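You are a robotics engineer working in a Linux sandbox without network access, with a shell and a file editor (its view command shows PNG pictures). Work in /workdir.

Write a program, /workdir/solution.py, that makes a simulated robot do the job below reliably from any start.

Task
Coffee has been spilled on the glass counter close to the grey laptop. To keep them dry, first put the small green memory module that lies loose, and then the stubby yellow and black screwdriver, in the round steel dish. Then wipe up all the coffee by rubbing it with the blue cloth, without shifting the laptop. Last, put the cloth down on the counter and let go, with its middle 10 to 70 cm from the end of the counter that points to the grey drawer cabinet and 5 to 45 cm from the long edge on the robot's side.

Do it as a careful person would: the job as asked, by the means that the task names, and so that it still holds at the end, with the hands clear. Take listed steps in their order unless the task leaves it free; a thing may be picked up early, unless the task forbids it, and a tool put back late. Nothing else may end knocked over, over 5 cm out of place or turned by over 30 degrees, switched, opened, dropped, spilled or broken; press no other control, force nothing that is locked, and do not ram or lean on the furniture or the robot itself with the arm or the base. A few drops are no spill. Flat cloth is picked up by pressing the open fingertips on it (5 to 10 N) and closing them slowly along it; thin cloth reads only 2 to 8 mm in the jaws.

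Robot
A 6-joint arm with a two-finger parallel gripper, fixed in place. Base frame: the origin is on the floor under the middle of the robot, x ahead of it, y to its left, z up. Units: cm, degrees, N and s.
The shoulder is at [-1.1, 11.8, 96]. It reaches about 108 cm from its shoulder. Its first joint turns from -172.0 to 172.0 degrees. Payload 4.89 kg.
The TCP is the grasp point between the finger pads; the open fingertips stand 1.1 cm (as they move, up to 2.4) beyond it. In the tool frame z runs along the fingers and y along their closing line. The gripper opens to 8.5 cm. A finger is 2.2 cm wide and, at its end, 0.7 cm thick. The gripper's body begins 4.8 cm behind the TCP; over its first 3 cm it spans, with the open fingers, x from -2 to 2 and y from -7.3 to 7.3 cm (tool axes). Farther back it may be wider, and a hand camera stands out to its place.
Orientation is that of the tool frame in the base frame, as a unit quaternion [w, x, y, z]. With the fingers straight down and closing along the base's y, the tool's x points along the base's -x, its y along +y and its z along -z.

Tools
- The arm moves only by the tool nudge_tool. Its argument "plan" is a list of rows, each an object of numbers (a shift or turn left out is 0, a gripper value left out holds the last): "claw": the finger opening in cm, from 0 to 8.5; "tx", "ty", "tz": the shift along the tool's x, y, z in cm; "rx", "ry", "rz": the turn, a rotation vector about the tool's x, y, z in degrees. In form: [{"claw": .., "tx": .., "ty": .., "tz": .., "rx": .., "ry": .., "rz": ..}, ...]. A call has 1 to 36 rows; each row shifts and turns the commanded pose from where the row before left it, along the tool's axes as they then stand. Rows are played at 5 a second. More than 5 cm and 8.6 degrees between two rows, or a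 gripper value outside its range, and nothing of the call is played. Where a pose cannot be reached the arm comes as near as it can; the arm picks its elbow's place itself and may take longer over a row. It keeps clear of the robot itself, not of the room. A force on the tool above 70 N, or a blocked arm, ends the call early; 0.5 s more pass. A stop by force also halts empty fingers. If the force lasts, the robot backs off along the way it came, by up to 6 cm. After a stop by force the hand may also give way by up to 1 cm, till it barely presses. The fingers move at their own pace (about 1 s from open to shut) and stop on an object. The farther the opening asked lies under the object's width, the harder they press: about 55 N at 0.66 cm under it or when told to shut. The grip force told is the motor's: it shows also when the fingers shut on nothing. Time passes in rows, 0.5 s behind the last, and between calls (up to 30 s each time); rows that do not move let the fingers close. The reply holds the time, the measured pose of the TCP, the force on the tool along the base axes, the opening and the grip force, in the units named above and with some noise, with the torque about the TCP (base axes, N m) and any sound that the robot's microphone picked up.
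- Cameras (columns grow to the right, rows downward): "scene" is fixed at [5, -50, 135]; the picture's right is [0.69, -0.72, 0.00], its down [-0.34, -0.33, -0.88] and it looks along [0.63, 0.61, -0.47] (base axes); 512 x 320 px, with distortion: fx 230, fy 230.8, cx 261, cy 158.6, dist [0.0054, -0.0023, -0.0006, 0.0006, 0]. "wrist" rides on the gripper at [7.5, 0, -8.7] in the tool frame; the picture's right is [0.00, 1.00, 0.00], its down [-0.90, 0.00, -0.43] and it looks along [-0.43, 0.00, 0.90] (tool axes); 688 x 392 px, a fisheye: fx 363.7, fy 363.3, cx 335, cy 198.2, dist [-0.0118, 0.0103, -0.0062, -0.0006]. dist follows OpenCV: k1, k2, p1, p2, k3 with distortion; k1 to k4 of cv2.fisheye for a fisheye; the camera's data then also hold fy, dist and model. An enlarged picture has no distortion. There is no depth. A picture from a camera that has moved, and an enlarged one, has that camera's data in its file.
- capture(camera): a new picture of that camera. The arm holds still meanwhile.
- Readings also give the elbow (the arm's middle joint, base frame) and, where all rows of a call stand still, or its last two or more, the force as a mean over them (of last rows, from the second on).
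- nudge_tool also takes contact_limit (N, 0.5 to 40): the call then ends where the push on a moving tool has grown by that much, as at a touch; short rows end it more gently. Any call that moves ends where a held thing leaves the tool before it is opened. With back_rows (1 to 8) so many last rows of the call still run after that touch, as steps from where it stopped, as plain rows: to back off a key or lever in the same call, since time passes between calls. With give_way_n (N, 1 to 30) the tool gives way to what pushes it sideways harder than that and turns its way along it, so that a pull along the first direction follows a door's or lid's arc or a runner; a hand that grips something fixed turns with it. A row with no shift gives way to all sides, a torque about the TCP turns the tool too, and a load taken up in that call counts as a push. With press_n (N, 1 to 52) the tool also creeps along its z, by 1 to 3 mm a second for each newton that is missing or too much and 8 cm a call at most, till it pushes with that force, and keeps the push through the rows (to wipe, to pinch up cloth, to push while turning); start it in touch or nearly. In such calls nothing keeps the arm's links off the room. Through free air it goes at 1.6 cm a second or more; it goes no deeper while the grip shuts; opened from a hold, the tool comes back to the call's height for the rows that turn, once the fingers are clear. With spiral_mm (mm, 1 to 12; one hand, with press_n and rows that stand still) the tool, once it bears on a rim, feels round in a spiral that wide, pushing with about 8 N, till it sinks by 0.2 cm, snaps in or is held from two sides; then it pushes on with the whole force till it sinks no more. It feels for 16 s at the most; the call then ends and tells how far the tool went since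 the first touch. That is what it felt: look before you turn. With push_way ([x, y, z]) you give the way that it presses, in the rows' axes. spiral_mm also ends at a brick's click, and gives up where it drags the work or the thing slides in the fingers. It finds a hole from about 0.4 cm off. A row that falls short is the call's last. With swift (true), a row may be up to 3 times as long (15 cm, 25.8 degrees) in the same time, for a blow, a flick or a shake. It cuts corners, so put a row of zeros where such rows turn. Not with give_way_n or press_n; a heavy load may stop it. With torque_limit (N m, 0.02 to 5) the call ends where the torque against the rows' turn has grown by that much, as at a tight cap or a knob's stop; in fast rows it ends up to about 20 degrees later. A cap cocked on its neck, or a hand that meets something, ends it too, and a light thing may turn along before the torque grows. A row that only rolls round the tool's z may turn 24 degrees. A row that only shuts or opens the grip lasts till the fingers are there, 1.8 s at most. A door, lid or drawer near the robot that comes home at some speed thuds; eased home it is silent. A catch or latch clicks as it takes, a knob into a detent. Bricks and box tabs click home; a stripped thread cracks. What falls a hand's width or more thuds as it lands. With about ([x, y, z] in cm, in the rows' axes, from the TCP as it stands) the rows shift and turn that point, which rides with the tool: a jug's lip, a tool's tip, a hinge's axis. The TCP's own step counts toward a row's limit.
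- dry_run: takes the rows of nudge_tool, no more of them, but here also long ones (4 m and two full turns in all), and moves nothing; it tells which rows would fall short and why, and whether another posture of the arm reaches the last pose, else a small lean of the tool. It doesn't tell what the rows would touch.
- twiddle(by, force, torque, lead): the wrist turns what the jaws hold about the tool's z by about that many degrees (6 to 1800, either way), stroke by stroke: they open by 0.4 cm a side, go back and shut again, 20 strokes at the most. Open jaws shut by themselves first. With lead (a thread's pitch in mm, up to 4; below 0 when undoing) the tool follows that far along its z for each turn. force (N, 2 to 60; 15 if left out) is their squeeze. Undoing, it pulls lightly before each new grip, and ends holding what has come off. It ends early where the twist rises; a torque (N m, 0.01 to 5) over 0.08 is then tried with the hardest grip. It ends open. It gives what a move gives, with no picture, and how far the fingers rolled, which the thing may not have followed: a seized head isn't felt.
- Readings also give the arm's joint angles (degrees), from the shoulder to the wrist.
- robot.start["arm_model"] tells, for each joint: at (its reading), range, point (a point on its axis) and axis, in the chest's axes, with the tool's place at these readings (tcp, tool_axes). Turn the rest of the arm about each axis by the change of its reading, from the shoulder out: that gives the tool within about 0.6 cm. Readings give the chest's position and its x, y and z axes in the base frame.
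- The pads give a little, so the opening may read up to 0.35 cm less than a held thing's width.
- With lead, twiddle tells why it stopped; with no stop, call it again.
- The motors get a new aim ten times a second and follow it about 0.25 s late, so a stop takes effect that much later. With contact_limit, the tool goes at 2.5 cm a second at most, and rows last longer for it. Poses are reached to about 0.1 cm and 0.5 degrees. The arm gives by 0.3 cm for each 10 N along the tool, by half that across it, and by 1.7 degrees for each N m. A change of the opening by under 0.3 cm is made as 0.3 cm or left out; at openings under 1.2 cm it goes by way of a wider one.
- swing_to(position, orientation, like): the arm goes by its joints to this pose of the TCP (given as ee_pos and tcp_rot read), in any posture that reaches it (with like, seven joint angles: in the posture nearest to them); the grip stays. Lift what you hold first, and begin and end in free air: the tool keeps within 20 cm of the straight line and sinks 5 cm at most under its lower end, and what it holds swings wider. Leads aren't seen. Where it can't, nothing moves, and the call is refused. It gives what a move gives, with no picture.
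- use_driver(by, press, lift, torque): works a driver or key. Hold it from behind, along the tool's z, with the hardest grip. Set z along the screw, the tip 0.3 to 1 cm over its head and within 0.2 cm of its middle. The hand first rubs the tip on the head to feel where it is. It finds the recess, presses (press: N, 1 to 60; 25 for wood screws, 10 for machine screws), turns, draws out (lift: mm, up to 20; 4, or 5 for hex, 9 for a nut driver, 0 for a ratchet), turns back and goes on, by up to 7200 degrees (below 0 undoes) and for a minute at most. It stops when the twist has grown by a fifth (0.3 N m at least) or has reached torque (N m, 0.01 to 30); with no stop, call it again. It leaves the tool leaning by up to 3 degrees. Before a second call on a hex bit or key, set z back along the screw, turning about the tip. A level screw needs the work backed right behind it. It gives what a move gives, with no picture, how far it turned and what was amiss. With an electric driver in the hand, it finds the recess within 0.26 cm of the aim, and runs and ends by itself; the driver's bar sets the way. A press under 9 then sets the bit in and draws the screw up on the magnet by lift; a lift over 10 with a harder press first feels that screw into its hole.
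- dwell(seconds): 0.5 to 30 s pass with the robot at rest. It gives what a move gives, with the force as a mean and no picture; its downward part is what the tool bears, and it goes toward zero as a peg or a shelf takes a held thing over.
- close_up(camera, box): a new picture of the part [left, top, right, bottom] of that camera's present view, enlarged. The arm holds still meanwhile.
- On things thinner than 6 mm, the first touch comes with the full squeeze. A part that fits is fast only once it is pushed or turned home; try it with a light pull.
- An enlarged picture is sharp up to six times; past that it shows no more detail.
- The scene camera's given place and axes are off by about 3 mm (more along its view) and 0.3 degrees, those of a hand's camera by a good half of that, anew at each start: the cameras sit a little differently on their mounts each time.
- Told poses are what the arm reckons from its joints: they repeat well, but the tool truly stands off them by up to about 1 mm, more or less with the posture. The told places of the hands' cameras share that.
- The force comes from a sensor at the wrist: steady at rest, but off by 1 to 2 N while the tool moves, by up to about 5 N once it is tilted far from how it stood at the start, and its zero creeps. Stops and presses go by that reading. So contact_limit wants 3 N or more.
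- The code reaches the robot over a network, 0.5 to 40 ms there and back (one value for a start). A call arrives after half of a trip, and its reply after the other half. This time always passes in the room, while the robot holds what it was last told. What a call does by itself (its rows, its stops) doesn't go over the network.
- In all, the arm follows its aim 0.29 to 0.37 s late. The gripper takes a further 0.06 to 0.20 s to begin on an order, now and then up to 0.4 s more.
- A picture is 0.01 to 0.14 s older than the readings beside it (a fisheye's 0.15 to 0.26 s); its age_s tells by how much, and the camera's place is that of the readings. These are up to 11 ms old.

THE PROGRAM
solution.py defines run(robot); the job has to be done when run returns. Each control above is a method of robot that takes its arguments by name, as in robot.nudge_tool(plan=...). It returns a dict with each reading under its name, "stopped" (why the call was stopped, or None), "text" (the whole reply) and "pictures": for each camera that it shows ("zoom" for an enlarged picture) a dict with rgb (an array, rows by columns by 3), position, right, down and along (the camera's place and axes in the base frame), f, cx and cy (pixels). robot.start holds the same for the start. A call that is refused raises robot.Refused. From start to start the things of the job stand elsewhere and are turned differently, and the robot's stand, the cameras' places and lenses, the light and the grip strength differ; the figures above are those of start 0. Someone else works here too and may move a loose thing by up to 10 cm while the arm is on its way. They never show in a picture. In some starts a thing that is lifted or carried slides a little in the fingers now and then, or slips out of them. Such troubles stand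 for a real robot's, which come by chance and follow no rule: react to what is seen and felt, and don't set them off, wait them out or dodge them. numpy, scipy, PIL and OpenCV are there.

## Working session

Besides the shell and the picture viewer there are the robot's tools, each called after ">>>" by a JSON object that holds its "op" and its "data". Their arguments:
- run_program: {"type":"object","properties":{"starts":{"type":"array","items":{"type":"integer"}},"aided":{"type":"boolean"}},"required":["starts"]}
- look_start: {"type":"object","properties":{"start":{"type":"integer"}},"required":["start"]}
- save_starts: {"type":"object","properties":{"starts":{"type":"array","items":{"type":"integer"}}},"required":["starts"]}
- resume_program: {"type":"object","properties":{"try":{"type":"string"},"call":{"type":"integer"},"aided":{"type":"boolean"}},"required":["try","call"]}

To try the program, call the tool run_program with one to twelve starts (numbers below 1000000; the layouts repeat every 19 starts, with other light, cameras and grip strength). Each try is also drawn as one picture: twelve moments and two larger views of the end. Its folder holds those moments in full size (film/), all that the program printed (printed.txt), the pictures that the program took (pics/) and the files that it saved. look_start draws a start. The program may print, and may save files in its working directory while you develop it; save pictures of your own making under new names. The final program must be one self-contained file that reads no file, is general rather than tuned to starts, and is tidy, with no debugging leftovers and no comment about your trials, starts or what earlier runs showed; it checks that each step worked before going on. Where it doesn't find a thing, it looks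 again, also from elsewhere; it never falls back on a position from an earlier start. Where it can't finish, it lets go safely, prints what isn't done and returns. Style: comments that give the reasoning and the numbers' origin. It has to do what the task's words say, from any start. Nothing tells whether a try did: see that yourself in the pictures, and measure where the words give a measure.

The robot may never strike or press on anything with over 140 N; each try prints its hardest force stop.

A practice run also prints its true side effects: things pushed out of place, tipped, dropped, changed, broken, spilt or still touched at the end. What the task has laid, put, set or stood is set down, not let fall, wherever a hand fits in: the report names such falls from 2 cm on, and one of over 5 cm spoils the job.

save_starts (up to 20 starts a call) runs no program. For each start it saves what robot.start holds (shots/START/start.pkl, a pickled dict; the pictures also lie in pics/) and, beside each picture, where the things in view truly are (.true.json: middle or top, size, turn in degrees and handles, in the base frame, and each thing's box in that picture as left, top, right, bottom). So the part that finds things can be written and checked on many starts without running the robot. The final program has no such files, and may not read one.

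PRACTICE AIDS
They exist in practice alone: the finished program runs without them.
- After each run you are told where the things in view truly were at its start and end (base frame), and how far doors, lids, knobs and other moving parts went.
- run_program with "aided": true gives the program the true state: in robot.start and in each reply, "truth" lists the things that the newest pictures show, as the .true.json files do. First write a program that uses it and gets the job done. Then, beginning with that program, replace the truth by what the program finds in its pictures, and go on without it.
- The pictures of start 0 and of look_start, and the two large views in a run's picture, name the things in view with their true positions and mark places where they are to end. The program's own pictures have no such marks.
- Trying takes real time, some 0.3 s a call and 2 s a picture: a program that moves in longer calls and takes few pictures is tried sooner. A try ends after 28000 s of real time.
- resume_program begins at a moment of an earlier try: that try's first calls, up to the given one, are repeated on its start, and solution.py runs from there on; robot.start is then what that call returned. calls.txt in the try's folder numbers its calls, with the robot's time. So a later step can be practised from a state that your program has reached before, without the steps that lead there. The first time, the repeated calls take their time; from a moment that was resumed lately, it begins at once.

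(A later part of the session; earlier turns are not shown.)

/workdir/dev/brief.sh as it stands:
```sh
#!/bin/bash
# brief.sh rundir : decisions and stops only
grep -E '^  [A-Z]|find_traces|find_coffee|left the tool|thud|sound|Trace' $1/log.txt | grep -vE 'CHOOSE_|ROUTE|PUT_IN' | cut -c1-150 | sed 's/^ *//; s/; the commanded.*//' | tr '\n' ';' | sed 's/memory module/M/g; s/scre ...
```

>>> {"op": "run_program", "data": {"starts": [34,36,37,22,25,35,19,20,21,24,26,27]}}

```text
start 34: the program ran to its end; ended at 290 s after 123 calls; force stops 0; side effects: none; picture: runs/020_start34/film.png
truly, at the start (base frame, cm): eight gigabyte memory module middle [87.4, 14.1, 80.2], turned -65.0 degrees; steel parts dish middle [87.7, -43.5, 82.1], turned 161.0 degrees; stubby screwdriver middle [52.2, -2.5, 81.6], turned -102.0 degrees; cleaning cloth middle [69.2, 43.8, 80.1], its own corners [[57.4, 54.4, 80.1], [58.4, 32.7, 80.2], [80.4, 33.6, 80.1], [79.4, 55.3, 80.2]], 100% lying open; left counter top top [70.0, 46.0, 80.0], turned -90.0 degrees; kitchen scale tare button middle [50.8, 61.9, 81.9], slid to -0.0 (shut 0.0, open 0.2)
truly, at the end (base frame, cm): eight gigabyte memory module middle [86.3, -45.9, 81.6], turned -28.0 degrees; steel parts dish middle [87.7, -43.5, 82.1], turned 161.0 degrees; stubby screwdriver middle [88.0, -42.5, 83.0], turned 152.0 degrees; cleaning cloth middle [69.4, 43.3, 81.4], its own corners [[68.0, 42.8, 80.8], [65.3, 38.7, 80.1], [69.8, 44.9, 80.1], [73.0, 44.3, 80.1]], 20% lying open; rear middle screw middle [63.5, -26.7, 82.2], turned -69.0 degrees; base cover middle [55.3, -32.3, 82.7], turned -85.0 degrees; laptop middle [55.4, -32.3, 81.6], turned -85.0 degrees; laptop lid middle [55.3,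 -32.3, 80.5], turned to -0.0 degrees (shut 0.0, open 135.0); rear left corner screw middle [65.0, -15.0, 82.2], turned -82.0 degrees; adapter box middle [79.8, -29.5, 65.5], turned -92.0 degrees; disc tray middle [108.0, -50.7, 80.5], slid to 0.0 (shut 0.0, open 11.5); adapter box middle [75.0, -43.0, 64.0], turned -87.0 degrees; tester screwdriver middle [58.7, -56.9, 80.9], turned -177.0 degrees; optical drive middle [110.5, -50.0, 80.5], turned -90.0 degrees; four gigabyte memory module middle [48.2, -39.0, 81.9], turned -85.0 degrees; service cover middle [47.7, -31.3, 82.7], turned -85.0 degrees
truly, parts that move: kitchen scale tare button slides from 0 (shut) to 2 (open) mm: -0 at the start, -0 to -0 on the way, -0 at the end; spray bottle trigger turns from 0 (shut) to 20 (open) degrees: -0 at the start, -0 to -0 on the way, -0 at the end; laptop lid turns from 0 (shut) to 135 (open) degrees: -0 at the start, -0 to -0 on the way, -0 at the end; disc tray slides from 0 (shut) to 115 (open) mm: 0 at the start, 0 to 0 on the way, 0 at the end; eject key slides from 0 (shut) to 1 (open) mm: -0 at the start, -0 to -0 on the way, -0 at the end; far left sliding door slides from 0 (shut) to 500 (open) mm: 0 at the start, 0 to 0 on the way, 0 at the end
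Done: both things are in the dish, no coffee shows, and the cloth lies at its place.

start 36: the program ran to its end; ended at 264 s after 116 calls; force stops 0; side effects: none; picture: runs/020_start36/film.png
truly, at the start (base frame, cm): eight gigabyte memory module middle [62.5, 15.7, 80.2], turned 53.0 degrees; steel parts dish middle [95.5, -11.5, 82.1], turned 168.0 degrees; stubby screwdriver middle [78.3, -7.8, 81.6], turned -160.0 degrees; cleaning cloth middle [74.2, 43.8, 80.1], its own corners [[62.4, 54.4, 80.1], [63.4, 32.7, 80.2], [85.4, 33.6, 80.1], [84.4, 55.3, 80.2]], 100% lying open; left counter top top [75.0, 46.0, 80.0], turned -90.0 degrees; kitchen scale tare button middle [55.8, 61.9, 81.9], slid to -0.0 (shut 0.0, open 0.2)
truly, at the end (base frame, cm): eight gigabyte memory module middle [95.1, -14.3, 81.6], turned -7.0 degrees; steel parts dish middle [95.5, -11.5, 82.1], turned 168.0 degrees; stubby screwdriver middle [95.9, -10.5, 83.0], turned 175.0 degrees; cleaning cloth middle [72.9, 43.8, 81.5], its own corners [[73.4, 41.5, 80.7], [68.6, 44.2, 80.1], [75.2, 44.3, 80.1], [78.6, 43.7, 80.2]], 20% lying open; rear left corner screw middle [70.0, -15.0, 82.2], turned -82.0 degrees; laptop screw middle [79.7, -26.9, 80.2], turned -30.0 degrees; adapter box middle [83.9, -5.2, 65.5], turned -88.0 degrees; adapter box middle [83.3, -17.6, 65.5], turned -89.0 degrees; adapter box middle [84.9, 6.8, 65.5], turned -93.0 degrees; adapter box middle [84.8, -29.5, 65.5], turned -92.0 degrees; base cover middle [60.3, -32.3, 82.7], turned -85.0 degrees; laptop lid middle [60.3, -32.3, 80.5], turned to -0.0 degrees (shut 0.0, open 135.0); laptop middle [60.4, -32.3, 81.6], turned -85.0 degrees; hub box middle [66.6, -2.2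, 62.7], turned -95.0 degrees; drive case box middle [65.7, -15.7, 62.5], turned -89.0 degrees; adapter box middle [83.0, 19.0, 65.5], turned -88.0 degrees
truly, parts that move: kitchen scale tare button slides from 0 (shut) to 2 (open) mm: -0 at the start, -0 to -0 on the way, -0 at the end; spray bottle trigger turns from 0 (shut) to 20 (open) degrees: -0 at the start, -0 to -0 on the way, -0 at the end; laptop lid turns from 0 (shut) to 135 (open) degrees: -0 at the start, -0 to -0 on the way, -0 at the end; eject key slides from 0 (shut) to 1 (open) mm: -0 at the start, -0 to -0 on the way, -0 at the end; disc tray slides from 0 (shut) to 115 (open) mm: 0 at the start, 0 to 0 on the way, 0 at the end; far left sliding door slides from 0 (shut) to 500 (open) mm: 0 at the start, 0 to 0 on the way, 0 at the end
Done: both things are in the dish, no coffee shows, and the cloth lies at its place.

start 37: the program ran to its end; ended at 350 s after 163 calls; force stops 0; side effects: none; picture: runs/020_start37/film.png
truly, at the start (base frame, cm): eight gigabyte memory module middle [61.6, 12.3, 80.2], turned -99.0 degrees; steel parts dish middle [86.8, -4.4, 82.1], turned 179.0 degrees; stubby screwdriver middle [47.1, 14.6, 81.6], turned -143.0 degrees; cleaning cloth middle [64.2, 43.8, 80.1], its own corners [[52.4, 54.4, 80.1], [53.4, 32.7, 80.2], [75.4, 33.6, 80.1], [74.4, 55.3, 80.2]], 100% lying open; left counter top top [65.0, 46.0, 80.0], turned -90.0 degrees
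truly, at the end (base frame, cm): eight gigabyte memory module middle [86.6, -7.0, 81.6], turned 177.0 degrees; steel parts dish middle [86.8, -4.4, 82.1], turned 179.0 degrees; stubby screwdriver middle [86.6, -2.7, 83.0], turned 176.0 degrees; cleaning cloth middle [64.6, 43.8, 81.6], its own corners [[63.7, 42.9, 80.1], [59.3, 44.9, 80.7], [65.8, 42.4, 80.1], [68.7, 45.2, 80.7]], 21% lying open; left counter top top [65.0, 46.0, 80.0], turned -90.0 degrees; rear left corner screw middle [60.0, -15.0, 82.2], turned -82.0 degrees; laptop screw middle [69.7, -26.9, 80.2], turned -30.0 degrees; adapter box middle [73.9, -5.2, 65.5], turned -88.0 degrees; adapter box middle [74.9, 6.8, 65.5], turned -93.0 degrees; adapter box middle [73.3, -17.6, 65.5], turned -89.0 degrees; adapter box middle [73.0, 19.0, 65.5], turned -88.0 degrees; adapter box middle [74.8, -29.5, 65.5], turned -92.0 degrees
truly, parts that move: spray bottle trigger turns from 0 (shut) to 20 (open) degrees: -0 at the start, -0 to -0 on the way, -0 at the end; kitchen scale tare button slides from 0 (shut) to 2 (open) mm: -0 at the start, -0 to -0 on the way, -0 at the end; laptop lid turns from 0 (shut) to 135 (open) degrees: -0 at the start, -0 to -0 on the way, -0 at the end; far left sliding door slides from 0 (shut) to 500 (open) mm: 0 at the start, 0 to 0 on the way, 0 at the end
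Done: both things are in the dish, no coffee shows, and the cloth lies at its place.

start 22: the program ran to its end; ended at 337 s after 157 calls; force stops 0; side effects: none; picture: runs/020_start22/film.png
truly, at the start (base frame, cm): eight gigabyte memory module middle [87.7, 12.9, 80.2], turned -46.0 degrees; steel parts dish middle [94.0, -12.9, 82.1], turned 116.0 degrees; stubby screwdriver middle [68.2, 17.5, 81.6], turned -69.0 degrees; cleaning cloth middle [74.2, 43.8, 80.1], its own corners [[62.4, 54.5, 80.1], [63.4, 32.7, 80.2], [85.4, 33.6, 80.1], [84.4, 55.3, 80.2]], 100% lying open; left counter top top [75.0, 46.0, 80.0], turned -90.0 degrees
truly, at the end (base frame, cm): eight gigabyte memory module middle [93.6, -15.8, 81.6], turned -8.0 degrees; steel parts dish middle [94.0, -12.9, 82.1], turned 116.0 degrees; stubby screwdriver middle [94.1, -11.4, 82.8], turned -2.0 degrees; cleaning cloth middle [73.9, 43.4, 81.6], its own corners [[71.7, 43.8, 80.2], [74.4, 36.9, 80.3], [76.0, 44.3, 80.1], [78.1, 43.8, 80.1]], 20% lying open; left counter top top [75.0, 46.0, 80.0], turned -90.0 degrees; rear left corner screw middle [70.0, -14.9, 82.2], turned -82.0 degrees; adapter box middle [83.9, -5.2, 65.5], turned -87.0 degrees; adapter box middle [83.3, -17.6, 65.5], turned -89.0 degrees; adapter box middle [84.9, 6.8, 65.5], turned -93.0 degrees; adapter box middle [84.8, -29.5, 65.5], turned -92.0 degrees; base cover middle [60.3, -32.3, 82.7], turned -85.0 degrees; laptop lid middle [60.3, -32.3, 80.5], turned to -0.0 degrees (shut 0.0, open 135.0); laptop middle [60.4, -32.3, 81.6], turned -85.0 degrees; drive case box middle [65.7, -15.7, 62.5], turned -89.0 degrees; hub box middle [66.6, -2.2, 62.7], turned -95.0 degrees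; adapter box middle [83.0, 19.0, 65.5], turned -88.0 degrees
truly, parts that move: kitchen scale tare button slides from 0 (shut) to 2 (open) mm: -0 at the start, -0 to -0 on the way, -0 at the end; spray bottle trigger turns from 0 (shut) to 20 (open) degrees: -0 at the start, -0 to -0 on the way, -0 at the end; laptop lid turns from 0 (shut) to 135 (open) degrees: -0 at the start, -0 to -0 on the way, -0 at the end; eject key slides from 0 (shut) to 1 (open) mm: -0 at the start, -0 to -0 on the way, -0 at the end; far left sliding door slides from 0 (shut) to 500 (open) mm: 0 at the start, 0 to 0 on the way, 0 at the end
Done: both things are in the dish, no coffee shows, and the cloth lies at its place.

start 25: the program ran to its end; ended at 340 s after 153 calls; force stops 0; side effects: none; picture: runs/020_start25/film.png
truly, at the start (base frame, cm): eight gigabyte memory module middle [92.4, 14.5, 80.2], turned 36.0 degrees; steel parts dish middle [91.7, -36.3, 82.1], turned -63.0 degrees; stubby screwdriver middle [67.4, 21.8, 81.6], turned 77.0 degrees; cleaning cloth middle [69.2, 43.8, 80.1], its own corners [[57.4, 54.5, 80.1], [58.4, 32.7, 80.2], [80.4, 33.6, 80.1], [79.4, 55.3, 80.2]], 100% lying open; left counter top top [70.0, 46.0, 80.0], turned -90.0 degrees
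truly, at the end (base frame, cm): eight gigabyte memory module middle [92.8, -34.1, 81.6], turned -23.0 degrees; steel parts dish middle [91.7, -36.3, 82.1], turned -63.0 degrees; stubby screwdriver middle [91.4, -38.0, 83.0], turned -20.0 degrees; rear middle screw middle [63.5, -26.7, 82.2], turned -69.0 degrees; base cover middle [55.3, -32.3, 82.7], turned -85.0 degrees; rear left corner screw middle [65.0, -14.9, 82.2], turned -82.0 degrees; adapter box middle [79.8, -29.5, 65.5], turned -92.0 degrees; laptop middle [55.4, -32.3, 81.6], turned -85.0 degrees; laptop lid middle [55.3, -32.3, 80.5], turned to -0.0 degrees (shut 0.0, open 135.0); disc tray middle [108.0, -50.6, 80.5], slid to 0.0 (shut 0.0, open 11.5); adapter box middle [75.0, -43.0, 64.0], turned -87.0 degrees; optical drive middle [110.6, -50.0, 80.5], turned -90.0 degrees; adapter box middle [78.3, -17.6, 65.5], turned -89.0 degrees; four gigabyte memory module middle [48.2, -39.0, 81.9], turned -85.0 degrees; tester screwdriver middle [58.8, -56.9, 80.9], turned -177.0 degrees; service cover middle [47.7, -31.3, 82.7], turned -85.0 degrees
truly, parts that move: laptop lid turns from 0 (shut) to 135 (open) degrees: -0 at the start, -0 to -0 on the way, -0 at the end; kitchen scale tare button slides from 0 (shut) to 2 (open) mm: -0 at the start, -0 to -0 on the way, -0 at the end; spray bottle trigger turns from 0 (shut) to 20 (open) degrees: -0 at the start, -0 to -0 on the way, -0 at the end; disc tray slides from 0 (shut) to 115 (open) mm: 0 at the start, 0 to 0 on the way, 0 at the end; eject key slides from 0 (shut) to 1 (open) mm: -0 at the start, -0 to -0 on the way, -0 at the end; far left sliding door slides from 0 (shut) to 500 (open) mm: 0 at the start, 0 to 0 on the way, 0 at the end
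Done: both things are in the dish, no coffee shows, and the cloth lies at its place.

start 35: the program ran to its end; ended at 271 s after 115 calls; force stops 0; side effects: none; picture: runs/020_start35/film.png
truly, at the start (base frame, cm): eight gigabyte memory module middle [86.1, 39.6, 80.2], turned 147.0 degrees; steel parts dish middle [80.4, -7.3, 82.1], turned -180.0 degrees; stubby screwdriver middle [63.8, 17.9, 81.6], turned 110.0 degrees; cleaning cloth middle [69.2, 48.8, 80.1], its own corners [[57.4, 59.4, 80.1], [58.4, 37.7, 80.2], [80.4, 38.6, 80.1], [79.4, 60.3, 80.2]], 100% lying open; left counter top top [70.0, 51.0, 80.0], turned -90.0 degrees; base cover middle [55.3, -27.3, 82.7], turned -85.0 degrees; service cover middle [47.7, -26.3, 82.7], turned -85.0 degrees; laptop middle [55.4, -27.3, 81.6], turned -85.0 degrees; laptop lid middle [55.3, -27.3, 80.5], turned to -0.0 degrees (shut 0.0, open 135.0)
truly, at the end (base frame, cm): eight gigabyte memory module middle [80.4, -9.6, 81.6], turned 175.0 degrees; steel parts dish middle [80.4, -7.3, 82.1], turned -180.0 degrees; stubby screwdriver middle [80.4, -5.8, 83.0], turned 177.0 degrees; cleaning cloth middle [67.4, 48.2, 81.7], its own corners [[62.7, 47.6, 80.1], [60.3, 48.4, 80.6], [66.2, 45.5, 80.1], [71.2, 53.3, 80.1]], 23% lying open; rear left corner screw middle [65.0, -10.0, 82.2], turned -82.0 degrees; adapter box middle [78.9, -0.2, 65.5], turned -88.0 degrees; laptop screw middle [53.1, -7.2, 80.3], turned -55.0 degrees; adapter box middle [78.3, -12.6, 65.5], turned -89.0 degrees; base cover middle [55.3, -27.3, 82.7], turned -85.0 degrees; adapter box middle [79.9, 11.8, 65.5], turned -93.0 degrees; adapter box middle [79.8, -24.5, 65.5], turned -92.0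 degrees; laptop lid middle [55.3, -27.3, 80.5], turned to -0.0 degrees (shut 0.0, open 135.0); laptop middle [55.4, -27.3, 81.6], turned -85.0 degrees; hub box middle [61.6, 2.8, 62.7], turned -95.0 degrees; drive case box middle [60.7, -10.7, 62.5], turned -89.0 degrees; service cover middle [47.7, -26.3, 82.7], turned -85.0 degrees
truly, parts that move: laptop lid turns from 0 (shut) to 135 (open) degrees: -0 at the start, -0 to -0 on the way, -0 at the end; spray bottle trigger turns from 0 (shut) to 20 (open) degrees: -0 at the start, -0 to -0 on the way, -0 at the end; kitchen scale tare button slides from 0 (shut) to 2 (open) mm: -0 at the start, -0 to -0 on the way, -0 at the end; far left sliding door slides from 0 (shut) to 500 (open) mm: 0 at the start, 0 to 0 on the way, 0 at the end
Done: both things are in the dish, no coffee shows, and the cloth lies at its place.

start 19: the program ran to its end; ended at 307 s after 123 calls; force stops 0; side effects: none; picture: runs/020_start19/film.png
truly, at the start (base frame, cm): eight gigabyte memory module middle [61.7, 27.6, 80.2], turned -23.0 degrees; steel parts dish middle [95.8, -12.3, 82.1], turned -141.0 degrees; stubby screwdriver middle [59.0, -5.2, 81.6], turned 77.0 degrees; cleaning cloth middle [74.2, 43.8, 80.1], its own corners [[62.4, 54.5, 80.1], [63.4, 32.7, 80.2], [85.4, 33.6, 80.1], [84.4, 55.3, 80.2]], 100% lying open; left counter top top [75.0, 46.0, 80.0], turned -90.0 degrees
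truly, at the end (base frame, cm): eight gigabyte memory module middle [96.5, -9.4, 81.6], turned -8.0 degrees; steel parts dish middle [95.8, -12.3, 82.1], turned -141.0 degrees; stubby screwdriver middle [95.7, -13.0, 83.0], turned -7.0 degrees; cleaning cloth middle [74.5, 41.8, 81.5], its own corners [[71.7, 43.2, 80.1], [74.6, 38.6, 80.3], [72.8, 46.4, 80.1], [78.8, 43.6, 80.1]], 20% lying open; rear left corner screw middle [70.0, -14.9, 82.2], turned -82.0 degrees; adapter box middle [83.3, -17.6, 65.5], turned -89.0 degrees; adapter box middle [83.9, -5.2, 65.5], turned -87.0 degrees; adapter box middle [84.8, -29.5, 65.5], turned -92.0 degrees; base cover middle [60.3, -32.3, 82.7], turned -85.0 degrees; adapter box middle [84.9, 6.8, 65.5], turned -93.0 degrees; laptop lid middle [60.3, -32.3, 80.5], turned to -0.0 degrees (shut 0.0, open 135.0); laptop middle [60.4, -32.3, 81.6], turned -85.0 degrees; drive case box middle [65.7, -15.7, 62.5], turned -89.0 degrees; hub box middle [66.6, -2.2, 62.7], turned -95.0 degrees; service cover middle [52.7, -31.3, 82.7], turned -85.0 degrees; adapter box middle [83.0, 19.0, 65.5], turned -88.0 degrees
truly, parts that move: kitchen scale tare button slides from 0 (shut) to 2 (open) mm: -0 at the start, -0 to -0 on the way, -0 at the end; spray bottle trigger turns from 0 (shut) to 20 (open) degrees: -0 at the start, -0 to -0 on the way, -0 at the end; laptop lid turns from 0 (shut) to 135 (open) degrees: -0 at the start, -0 to -0 on the way, -0 at the end; eject key slides from 0 (shut) to 1 (open) mm: -0 at the start, -0 to -0 on the way, -0 at the end; far left sliding door slides from 0 (shut) to 500 (open) mm: 0 at the start, 0 to 0 on the way, 0 at the end
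Done: both things are in the dish, no coffee shows, and the cloth lies at its place.

start 20: the program ran to its end; ended at 315 s after 135 calls; force stops 0; side effects: none; picture: runs/020_start20/film.png
truly, at the start (base frame, cm): eight gigabyte memory module middle [82.9, 24.2, 80.2], turned 6.0 degrees; steel parts dish middle [88.7, -23.6, 82.1], turned -157.0 degrees; stubby screwdriver middle [54.0, 27.9, 81.6], turned -132.0 degrees; cleaning cloth middle [69.2, 48.8, 80.1], its own corners [[57.4, 59.5, 80.1], [58.4, 37.7, 80.2], [80.4, 38.6, 80.1], [79.4, 60.3, 80.2]], 100% lying open; left counter top top [70.0, 51.0, 80.0], turned -90.0 degrees; base cover middle [55.3, -27.3, 82.7], turned -85.0 degrees; service cover middle [47.7, -26.3, 82.7], turned -85.0 degrees; laptop lid middle [55.3, -27.3, 80.5], turned to -0.0 degrees (shut 0.0, open 135.0); laptop middle [55.4, -27.3, 81.6], turned -85.0 degrees
truly, at the end (base frame, cm): eight gigabyte memory module middle [89.4, -20.8, 81.6], turned -16.0 degrees; steel parts dish middle [88.7, -23.6, 82.1], turned -157.0 degrees; stubby screwdriver middle [87.8, -24.7, 83.0], turned 164.0 degrees; cleaning cloth middle [69.1, 47.3, 81.6], its own corners [[66.3, 48.0, 80.1], [64.7, 43.1, 80.4], [68.9, 49.4, 80.1], [72.8, 46.5, 80.1]], 21% lying open; left counter top top [70.0, 51.0, 80.0], turned -90.0 degrees; laptop screw middle [74.7, -21.9, 80.2], turned -30.0 degrees; rear middle screw middle [63.5, -21.7, 82.2], turned -69.0 degrees; rear left corner screw middle [65.0, -9.9, 82.2], turned -82.0 degrees; base cover middle [55.3, -27.3, 82.7], turned -85.0 degrees; adapter box middle [79.8, -24.5, 65.5], turned -92.0 degrees; disc tray middle [108.0, -45.6, 80.5], slid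 to 0.0 (shut 0.0, open 11.5); adapter box middle [78.3, -12.6, 65.5], turned -89.0 degrees; optical drive middle [110.6, -45.0, 80.5], turned -90.0 degrees; laptop lid middle [55.3, -27.3, 80.5], turned to -0.0 degrees (shut 0.0, open 135.0); laptop middle [55.4, -27.3, 81.6], turned -85.0 degrees; adapter box middle [75.0, -38.0, 64.0], turned -87.0 degrees
truly, parts that move: laptop lid turns from 0 (shut) to 135 (open) degrees: -0 at the start, -0 to -0 on the way, -0 at the end; spray bottle trigger turns from 0 (shut) to 20 (open) degrees: -0 at the start, -0 to -0 on the way, -0 at the end; disc tray slides from 0 (shut) to 115 (open) mm: 0 at the start, 0 to 0 on the way, 0 at the end; kitchen scale tare button slides from 0 (shut) to 2 (open) mm: -0 at the start, -0 to -0 on the way, -0 at the end; far left sliding door slides from 0 (shut) to 500 (open) mm: 0 at the start, 0 to 0 on the way, 0 at the end
Done: both things are in the dish, no coffee shows, and the cloth lies at its place.

start 21: the program ran to its end; ended at 107 s after 54 calls; force stops 0; side effects: none; picture: runs/020_start21/film.png
truly, at the start (base frame, cm): eight gigabyte memory module middle [54.8, 29.8, 80.2], turned 124.0 degrees; steel parts dish middle [80.9, -25.0, 82.1], turned 176.0 degrees; stubby screwdriver middle [66.2, 27.8, 81.6], turned -70.0 degrees; cleaning cloth middle [64.2, 48.8, 80.1], its own corners [[52.4, 59.4, 80.1], [53.4, 37.7, 80.2], [75.4, 38.6, 80.1], [74.4, 60.3, 80.2]], 100% lying open; left counter top top [65.0, 51.0, 80.0], turned -90.0 degrees; base cover middle [50.3, -27.3, 82.7], turned -85.0 degrees; laptop middle [50.4, -27.3, 81.6], turned -85.0 degrees; service cover middle [42.7, -26.3, 82.7], turned -85.0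 degrees; laptop lid middle [50.3, -27.3, 80.5], turned to -0.0 degrees (shut 0.0, open 135.0); four gigabyte memory module middle [43.2, -34.0, 81.9], turned -85.0 degrees; tester screwdriver middle [53.7, -51.9, 80.9], turned -177.0 degrees
truly, at the end (base frame, cm): steel parts dish middle [80.9, -25.0, 82.1], turned 176.0 degrees; stubby screwdriver middle [66.2, 27.8, 81.6], turned -70.0 degrees; cleaning cloth middle [64.2, 48.8, 80.1], its own corners [[52.4, 59.4, 80.1], [53.4, 37.7, 80.2], [75.4, 38.6, 80.1], [74.4, 60.3, 80.2]], 100% lying open; left counter top top [65.0, 51.0, 80.0], turned -90.0 degrees; cross-head screwdriver middle [42.1, -57.7, 81.0], turned -91.0 degrees; swivel cap middle [41.9, -69.7, 81.0], turned to 0.0 degrees (shut 0.0, open 360.0); tester screwdriver middle [53.7, -51.9, 80.9], turned -177.0 degrees; dusting brush middle [53.2, -67.1, 80.8], turned -9.0 degrees; anti-slip mat middle [55.7, -78.9, 80.1], its own corners [[41.7, -22.7, 80.1], [39.9, -134.7, 80.1], [69.7, -135.1, 80.1], [71.5, -23.2, 80.1]], 100% lying open; service cover screw middle [39.7, -36.5, 82.2], turned -76.0 degrees; service cover middle [42.7, -26.3, 82.7], turned -85.0 degrees; laptop middle [50.4, -27.3, 81.6], turned -85.0 degrees; base cover middle [50.3, -27.3, 82.7], turned -85.0 degrees; laptop lid middle [50.3, -27.3, 80.5], turned to -0.0 degrees (shut 0.0, open 135.0); cooling pad box middle [65.0, -57.0, 64.5], turned -91.0 degrees
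truly, parts that move: laptop lid turns from 0 (shut) to 135 (open) degrees: -0 at the start, -0 to -0 on the way, -0 at the end; spray bottle trigger turns from 0 (shut) to 20 (open) degrees: -0 at the start, -0 to -0 on the way, -0 at the end; kitchen scale tare button slides from 0 (shut) to 2 (open) mm: -0 at the start, -0 to -0 on the way, -0 at the end; disc tray slides from 0 (shut) to 115 (open) mm: 0 at the start, 0 to 0 on the way, 0 at the end; swivel cap turns from 0 (shut) to 360 (open) degrees: 0 at the start, 0 to 0 on the way, 0 at the end
Stopped: the memory module was not found. Not done: put the memory module in the dish; put the screwdriver in the dish; wipe up the coffee and put the cloth down; see that both things are still in the dish.

start 24: the program ran to its end; ended at 288 s after 118 calls; force stops 0; side effects: none; picture: runs/020_start24/film.png
truly, at the start (base frame, cm): eight gigabyte memory module middle [65.3, 30.1, 80.2], turned 43.0 degrees; steel parts dish middle [87.3, -12.1, 82.1], turned -37.0 degrees; stubby screwdriver middle [52.9, 32.5, 81.6], turned -104.0 degrees; cleaning cloth middle [69.2, 53.8, 80.1], its own corners [[57.4, 64.5, 80.1], [58.4, 42.7, 80.2], [80.4, 43.6, 80.1], [79.4, 65.3, 80.2]], 100% lying open; left counter top top [70.0, 56.0, 80.0], turned -90.0 degrees
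truly, at the end (base frame, cm): eight gigabyte memory module middle [87.8, -9.4, 81.6], turned -9.0 degrees; steel parts dish middle [87.3, -12.1, 82.1], turned -37.0 degrees; stubby screwdriver middle [87.0, -13.5, 83.0], turned 169.0 degrees; cleaning cloth middle [68.6, 53.1, 81.5], its own corners [[69.4, 52.6, 80.5], [63.6, 50.7, 80.5], [70.7, 53.3, 80.1], [74.8, 54.5, 80.1]], 21% lying open; left counter top top [70.0, 56.0, 80.0], turned -90.0 degrees; rear middle screw middle [63.5, -16.7, 82.2], turned -69.0 degrees; rear left corner screw middle [65.0, -4.9, 82.2], turned -82.0 degrees; adapter box middle [79.8, -19.5, 65.5], turned -92.0 degrees; base cover middle [55.3, -22.3, 82.7], turned -85.0 degrees; adapter box middle [78.3, -7.6, 65.5], turned -89.0 degrees; laptop lid middle [55.3, -22.3, 80.5], turned to -0.0 degrees (shut 0.0, open 135.0); laptop middle [55.4, -22.3, 81.6], turned -85.0 degrees; adapter box middle [78.9, 4.8, 65.5], turned -87.0 degrees; disc tray middle [108.0, -40.6, 80.5], slid to 0.0 (shut 0.0, open 11.5); optical drive middle [110.6, -40.0, 80.5], turned -90.0 degrees; adapter box middle [75.0, -33.0, 64.0], turned -87.0 degrees
truly, parts that move: laptop lid turns from 0 (shut) to 135 (open) degrees: -0 at the start, -0 to -0 on the way, -0 at the end; kitchen scale tare button slides from 0 (shut) to 2 (open) mm: -0 at the start, -0 to -0 on the way, -0 at the end; disc tray slides from 0 (shut) to 115 (open) mm: 0 at the start, 0 to 0 on the way, 0 at the end; eject key slides from 0 (shut) to 1 (open) mm: -0 at the start, -0 to -0 on the way, -0 at the end; spray bottle trigger turns from 0 (shut) to 20 (open) degrees: -0 at the start, -0 to -0 on the way, -0 at the end; far left sliding door slides from 0 (shut) to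 500 (open) mm: 0 at the start, 0 to 0 on the way, 0 at the end
Done: both things are in the dish, no coffee shows, and the cloth lies at its place.

start 26: the program ran to its end; ended at 281 s after 115 calls; force stops 0; side effects: none; picture: runs/020_start26/film.png
truly, at the start (base frame, cm): eight gigabyte memory module middle [82.1, 14.0, 80.2], turned -97.0 degrees; steel parts dish middle [88.6, -38.5, 82.1], turned -43.0 degrees; stubby screwdriver middle [64.4, -0.2, 81.6], turned -51.0 degrees; cleaning cloth middle [69.2, 43.8, 80.1], its own corners [[57.4, 54.5, 80.1], [58.4, 32.7, 80.2], [80.4, 33.6, 80.1], [79.4, 55.3, 80.2]], 100% lying open; left counter top top [70.0, 46.0, 80.0], turned -90.0 degrees; eject pin middle [49.8, 33.2, 80.0], turned -55.0 degrees; hub box middle [61.6, -2.2, 62.7], turned -95.0 degrees; service cover middle [47.7, -31.3, 82.7], turned -85.0 degrees
truly, at the end (base frame, cm): eight gigabyte memory module middle [89.9, -36.0, 81.6], turned 156.0 degrees; steel parts dish middle [88.6, -38.5, 82.1], turned -43.0 degrees; stubby screwdriver middle [87.5, -40.0, 83.0], turned -31.0 degrees; cleaning cloth middle [69.3, 42.1, 81.6], its own corners [[65.7, 43.4, 80.3], [68.9, 37.9, 80.6], [68.5, 44.9, 80.1], [73.6, 42.1, 80.1]], 20% lying open; left counter top top [70.0, 46.0, 80.0], turned -90.0 degrees; rear middle screw middle [63.5, -26.7, 82.2], turned -69.0 degrees; base cover middle [55.3, -32.3, 82.7], turned -85.0 degrees; laptop middle [55.4, -32.3, 81.6], turned -85.0 degrees; rear left corner screw middle [65.0, -14.9, 82.2], turned -82.0 degrees; laptop lid middle [55.3, -32.3, 80.5], turned to -0.0 degrees (shut 0.0, open 135.0); adapter box middle [79.8, -29.5, 65.5], turned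 -92.0 degrees; disc tray middle [108.0, -50.6, 80.5], slid to 0.0 (shut 0.0, open 11.5); adapter box middle [75.0, -43.0, 64.0], turned -87.0 degrees; optical drive middle [110.6, -50.0, 80.5], turned -90.0 degrees; tester screwdriver middle [58.8, -56.9, 80.9], turned -177.0 degrees; adapter box middle [78.3, -17.6, 65.5], turned -89.0 degrees
truly, parts that move: laptop lid turns from 0 (shut) to 135 (open) degrees: -0 at the start, -0 to -0 on the way, -0 at the end; spray bottle trigger turns from 0 (shut) to 20 (open) degrees: -0 at the start, -0 to -0 on the way, -0 at the end; kitchen scale tare button slides from 0 (shut) to 2 (open) mm: -0 at the start, -0 to -0 on the way, -0 at the end; disc tray slides from 0 (shut) to 115 (open) mm: 0 at the start, 0 to 0 on the way, 0 at the end; eject key slides from 0 (shut) to 1 (open) mm: -0 at the start, -0 to -0 on the way, -0 at the end; far left sliding door slides from 0 (shut) to 500 (open) mm: 0 at the start, 0 to 0 on the way, 0 at the end
Done: both things are in the dish, no coffee shows, and the cloth lies at its place.

start 27: the program ran to its end; ended at 306 s after 136 calls; force stops 0; side effects: none; picture: runs/020_start27/film.png
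truly, at the start (base frame, cm): eight gigabyte memory module middle [91.8, 32.0, 80.2], turned 77.0 degrees; steel parts dish middle [90.4, -35.1, 82.1], turned 81.0 degrees; stubby screwdriver middle [51.9, 18.1, 81.6], turned 164.0 degrees; cleaning cloth middle [69.2, 48.8, 80.1], its own corners [[57.4, 59.4, 80.1], [58.4, 37.7, 80.2], [80.4, 38.6, 80.1], [79.4, 60.3, 80.2]], 100% lying open; left counter top top [70.0, 51.0, 80.0], turned -90.0 degrees; service cover middle [47.7, -26.3, 82.7], turned -85.0 degrees; base cover middle [55.3, -27.3, 82.7], turned -85.0 degrees; laptop middle [55.4, -27.3, 81.6], turned -85.0 degrees; laptop lid middle [55.3, -27.3, 80.5], turned to -0.0 degrees (shut 0.0, open 135.0)
truly, at the end (base frame, cm): eight gigabyte memory module middle [91.9, -32.6, 81.6], turned -23.0 degrees; steel parts dish middle [90.4, -35.1, 82.1], turned 81.0 degrees; stubby screwdriver middle [90.1, -36.4, 83.0], turned 156.0 degrees; cleaning cloth middle [68.6, 48.4, 81.4], its own corners [[66.8, 43.8, 80.1], [62.2, 47.6, 81.0], [70.2, 48.4, 80.1], [73.0, 47.8, 80.1]], 23% lying open; left counter top top [70.0, 51.0, 80.0], turned -90.0 degrees; rear middle screw middle [63.5, -21.7, 82.2], turned -69.0 degrees; base cover middle [55.3, -27.3, 82.7], turned -85.0 degrees; disc tray middle [108.0, -45.7, 80.5], slid to 0.0 (shut 0.0, open 11.5); adapter box middle [79.8, -24.5, 65.5], turned -92.0 degrees; optical drive middle [110.6, -45.0, 80.5], turned -90.0 degrees; laptop middle [55.4, -27.3, 81.6], turned -85.0 degrees; laptop lid middle [55.3, -27.3, 80.5], turned to -0.0 degrees (shut 0.0, open 135.0); rear left corner screw middle [65.0, -10.0, 82.2], turned -82.0 degrees; adapter box middle [75.0, -38.0, 64.0], turned -87.0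 degrees; tester screwdriver middle [58.7, -51.9, 80.9], turned -177.0 degrees; adapter box middle [78.3, -12.6, 65.5], turned -89.0 degrees
truly, parts that move: laptop lid turns from 0 (shut) to 135 (open) degrees: -0 at the start, -0 to -0 on the way, -0 at the end; spray bottle trigger turns from 0 (shut) to 20 (open) degrees: -0 at the start, -0 to -0 on the way, -0 at the end; disc tray slides from 0 (shut) to 115 (open) mm: 0 at the start, 0 to 0 on the way, 0 at the end; kitchen scale tare button slides from 0 (shut) to 2 (open) mm: -0 at the start, -0 to -0 on the way, -0 at the end; far left sliding door slides from 0 (shut) to 500 (open) mm: 0 at the start, 0 to 0 on the way, 0 at the end
Done: both things are in the dish, no coffee shows, and the cloth lies at its place.
```

```bash
cd /workdir; cut -c1-150 runs/020_start21/log.txt | grep -v picture | sed -n 6,75p; for s in 37 22 25 20 27; do echo $s; dev/brief.sh runs/020_start$s | sed 's/find_coffee=arr[^;]*;//g; s/find_traces=arr[^;]*;//g'; done
```

```text
    #10 t12 n7 [54.18, 48.02, 122.97] F [1.0, -0.1, -0.2] w 8.53 0.0 
  find_level -> 79.75
  find_corner -> Found(40.80,89.40,-90,s1.00)
  find_cloth -> arr(2858, 2)~[63.8 48.3]
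  find_dish -> Found(80.85,-25.15,0,s0.72)
  find_laptop -> Found(50.50,-27.00,94,s0.67)
  find_coffee -> arr(721, 2)~[70.2  6.6]
  find_thing memory module -> Found(54.90,29.50,124,s0.87)
  find_thing screwdriver -> Found(65.25,29.50,-72,s0.88)
    #12 t24 n4 [54.17, 48.02, 122.97] F [1.0, -0.2, -0.1] w 8.53 0.0 
    #13 t27 n11 [53.25, 28.39, 96.85] F [0.8, 0.3, -0.4] w 8.53 0.0 
  find_thing memory module -> Found(54.90,29.65,124,s0.86)
  IS_IN_DISH memory module -> False
    #15 dry every row is in reach
  CHOOSE_GRASP memory module -> ((0,3.00,4.80),Pose([54.9 29.7 81.9],[-56.   0.   0.]))
    #16 t32 n15 [54.9, 29.63, 87.86] F [0.3, -0.3, 0.1] w 4.84 0.0 
  find_thing memory module -> Found(54.75,29.65,124,s0.86)
    #18 t34 n3 [54.76, 29.67, 86.9] F [0.5, 0.4, 0.2] w 4.84 0.0 
    #19 t39 n25 [54.76, 29.67, 82.15] F [0.1, 0.2, 0.9] w 4.84 0.7 stopped in row 22: the force on the tool changed by as much as was asked; the comma
    #20 t40 n3 [54.74, 29.68, 82.34] F [0.6, 0.2, -0.1] w 4.84 0.0 
    #21 t42 n4 [54.74, 29.68, 82.38] F [0.3, 0.1, 0.2] w 2.99 36.0 
  PICK memory module -> Hold(memory module,0)
    #22 dry every row is in reach
  CHOOSE_PLACE -> ([ 79.85 -27.65],[-1.857e+01 -1.000e-02  2.600e-01])
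    #23 t44 n7 [54.75, 29.65, 87.3] F [0.8, 0.4, -0.2] w 2.99 35.6 
  ROUTE -> [58.76  2.35]
    #24 t51 n35 [77.96, -24.83, 87.18] F [0.4, 0.2, -0.3] w 2.55 0.1 stopped in row 32: the held thing left the tool; the commanded pose is now the me
    #25 t53 n4 [77.95, -24.83, 87.18] F [0.4, 0.4, -0.1] w 4.03 0.0 
    #26 t55 n7 [77.96, -24.83, 94.16] F [0.6, 0.6, -0.4] w 4.03 0.0 
  PLACE -> None
    #27 t56 n3 [77.97, -24.84, 97.0] F [0.3, 0.3, -0.5] w 4.03 0.0 
    #28 t58 n4 [77.97, -24.84, 97.0] F [0.3, 0.2, -0.4] w 8.53 0.1 
    #29 t60 n3 [76.06, -24.17, 97.08] F [0.8, 0.3, -0.1] w 8.53 0.2 
  find_thing memory module -> Found(78.18,-22.69,150,s0.58)
    #31 t63 n10 [62.35, -38.08, 117.95] F [1.5, 0.1, -0.4] w 8.53 0.0 
    #33 t65 n7 [66.07, -19.01, 118.0] F [1.0, -0.2, 0.3] w 8.53 0.0 
    #35 t68 n7 [65.94, 0.05, 117.98] F [1.0, -0.5, -0.1] w 8.53 0.1 
    #37 t70 n7 [65.99, 18.96, 117.96] F [1.5, -0.2, 0.1] w 8.53 0.1 
    #39 t72 n7 [62.46, 38.01, 117.98] F [1.1, -0.1, -0.7] w 8.53 0.0 
  find_thing memory module -> Found(41.75,-62.75,-90,s0.42)
    #41 t83 n28 [40.84, -61.04, 96.94] F [-0.2, 0.3, 0.0] w 8.53 0.0 
  find_thing memory module -> Found(42.00,-65.40,90,s0.32)
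    #43 t87 n14 [60.08, -27.99, 123.04] F [1.6, 0.2, -0.4] w 8.53 0.2 
    #45 t89 n7 [60.06, -8.95, 123.01] F [1.6, 0.0, -0.5] w 8.53 0.1 
    #47 t91 n7 [59.92, 9.95, 122.93] F [1.4, -0.4, -0.1] w 8.53 0.0 
    #49 t93 n7 [60.01, 29.02, 123.05] F [1.2, -0.3, -0.5] w 8.53 0.1 
    #51 t96 n7 [54.14, 47.96, 123.01] F [1.2, -0.2, -0.3] w 8.53 0.1 
  find_thing memory module -> Found(41.85,-63.75,-90,s0.37)
    #53 t107 n31 [40.86, -62.0, 97.17] F [0.2, 0.5, -0.1] w 8.53 0.0 
  find_thing memory module -> Found(50.80,-50.70,-178,s0.35)
37
IS_IN_DISH M=False;PICK M=Hold(M,0);#24 t46 n24 [74.35, 16.0, 87.22] F [0.0, 0.1, 0.0] w 2.49 0.1 stopped in row 8: the held thing left the tool;PLACE=None;IS_IN_DISH M=False;PICK M=None;IS_IN_DISH M=False;PICK M=Hold(M,0);LOWER=1.39;PLACE=None;IS_IN_DISH M=True;IS_IN_DISH S=False;PICK S=Hold(S,0);#76 t138 n28 [75.93, 15.18, 87.87] F [-0.6, -0.2, 0.1] w 2.93 0.1 stopped in row 15: the held thing left the tool;PLACE=None;IS_IN_DISH S=False;PICK S=Hold(S,0);LOWER=1.38;PLACE=None;IS_IN_DISH S=True;INSPECT=arr(7603, 2)~[70.4  2.1];LOCATE_CLOTH=[64.15 43.7 ];PINCH=True;WIPE=None;LOCATE_CLOTH=[64.38 44.5 ];LAY_DOWN=None;find_coffee=None;find_traces=None;INSPECT=None;IS_IN_DISH M=True;IS_IN_DISH S=True;
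22
IS_IN_DISH M=False;PICK M=Hold(M,0);LOWER=1.37;PLACE=None;IS_IN_DISH M=True;IS_IN_DISH S=False;PICK S=None;IS_IN_DISH S=False;PICK S=None;IS_IN_DISH S=False;PICK S=None;IS_IN_DISH S=False;PICK S=None;IS_IN_DISH S=False;PICK S=None;IS_IN_DISH S=False;PICK S=None;IS_IN_DISH S=False;PICK S=Hold(S,0);LOWER=1.38;PLACE=None;IS_IN_DISH S=True;INSPECT=arr(6186, 2)~[80.8  1.9];LOCATE_CLOTH=[74.12 43.69];PINCH=True;WIPE=None;LOCATE_CLOTH=[74.08 43.42];LAY_DOWN=None;find_coffee=None;find_traces=None;INSPECT=None;IS_IN_DISH M=True;IS_IN_DISH S=True;
25
IS_IN_DISH M=False;PICK M=Hold(M,0);#26 t51 n29 [90.5, -20.7, 87.36] F [0.1, 0.5, 0.0] w 2.48 0.1 stopped in row 19: the held thing left the tool;PLACE=None;IS_IN_DISH M=False;PICK M=Hold(M,0);LOWER=1.39;PLACE=None;IS_IN_DISH M=True;IS_IN_DISH S=False;PICK S=Hold(S,0);LOWER=1.32;PLACE=None;IS_IN_DISH S=True;INSPECT=arr(7866, 2)~[75.   1.9];LOCATE_CLOTH=[68.86 43.34];PINCH=True;WIPE=None;LOCATE_CLOTH=[67.92 43.63];LAY_DOWN=None;find_coffee=None;find_traces=None;INSPECT=None;IS_IN_DISH M=True;IS_IN_DISH S=True;
20
IS_IN_DISH M=False;PICK M=Hold(M,0);#24 t46 n29 [86.88, 5.21, 87.23] F [0.2, 0.1, 0.5] w 2.53 0.0 stopped in row 11: the held thing left the tool;PLACE=None;IS_IN_DISH M=False;PICK M=Hold(M,0);LOWER=1.38;PLACE=None;IS_IN_DISH M=True;IS_IN_DISH S=False;PICK S=Hold(S,0);LOWER=1.41;PLACE=None;IS_IN_DISH S=True;INSPECT=arr(7729, 2)~[75.2  7.1];LOCATE_CLOTH=[68.96 48.76];PINCH=True;WIPE=None;LOCATE_CLOTH=[68.52 47.  ];LAY_DOWN=None;find_coffee=None;find_traces=None;INSPECT=None;IS_IN_DISH M=True;IS_IN_DISH S=True;
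27
IS_IN_DISH M=False;#23 t43 n4 [91.87, 31.85, 82.82] F [0.4, 0.6, 0.8] w 2.33 0.1 stopped in row 3: the held thing left the tool;PICK M=None;IS_IN_DISH M=False;PICK M=Hold(M,0);LOWER=1.39;PLACE=None;IS_IN_DISH M=True;IS_IN_DISH S=False;PICK S=Hold(S,0);LOWER=1.69;PLACE=None;IS_IN_DISH S=True;INSPECT=arr(7418, 2)~[75.2  6.9];LOCATE_CLOTH=[68.86 48.53];PINCH=True;WIPE=None;LOCATE_CLOTH=[67.3  48.29];LAY_DOWN=None;find_coffee=None;find_traces=None;INSPECT=None;IS_IN_DISH M=True;IS_IN_DISH S=True;
```

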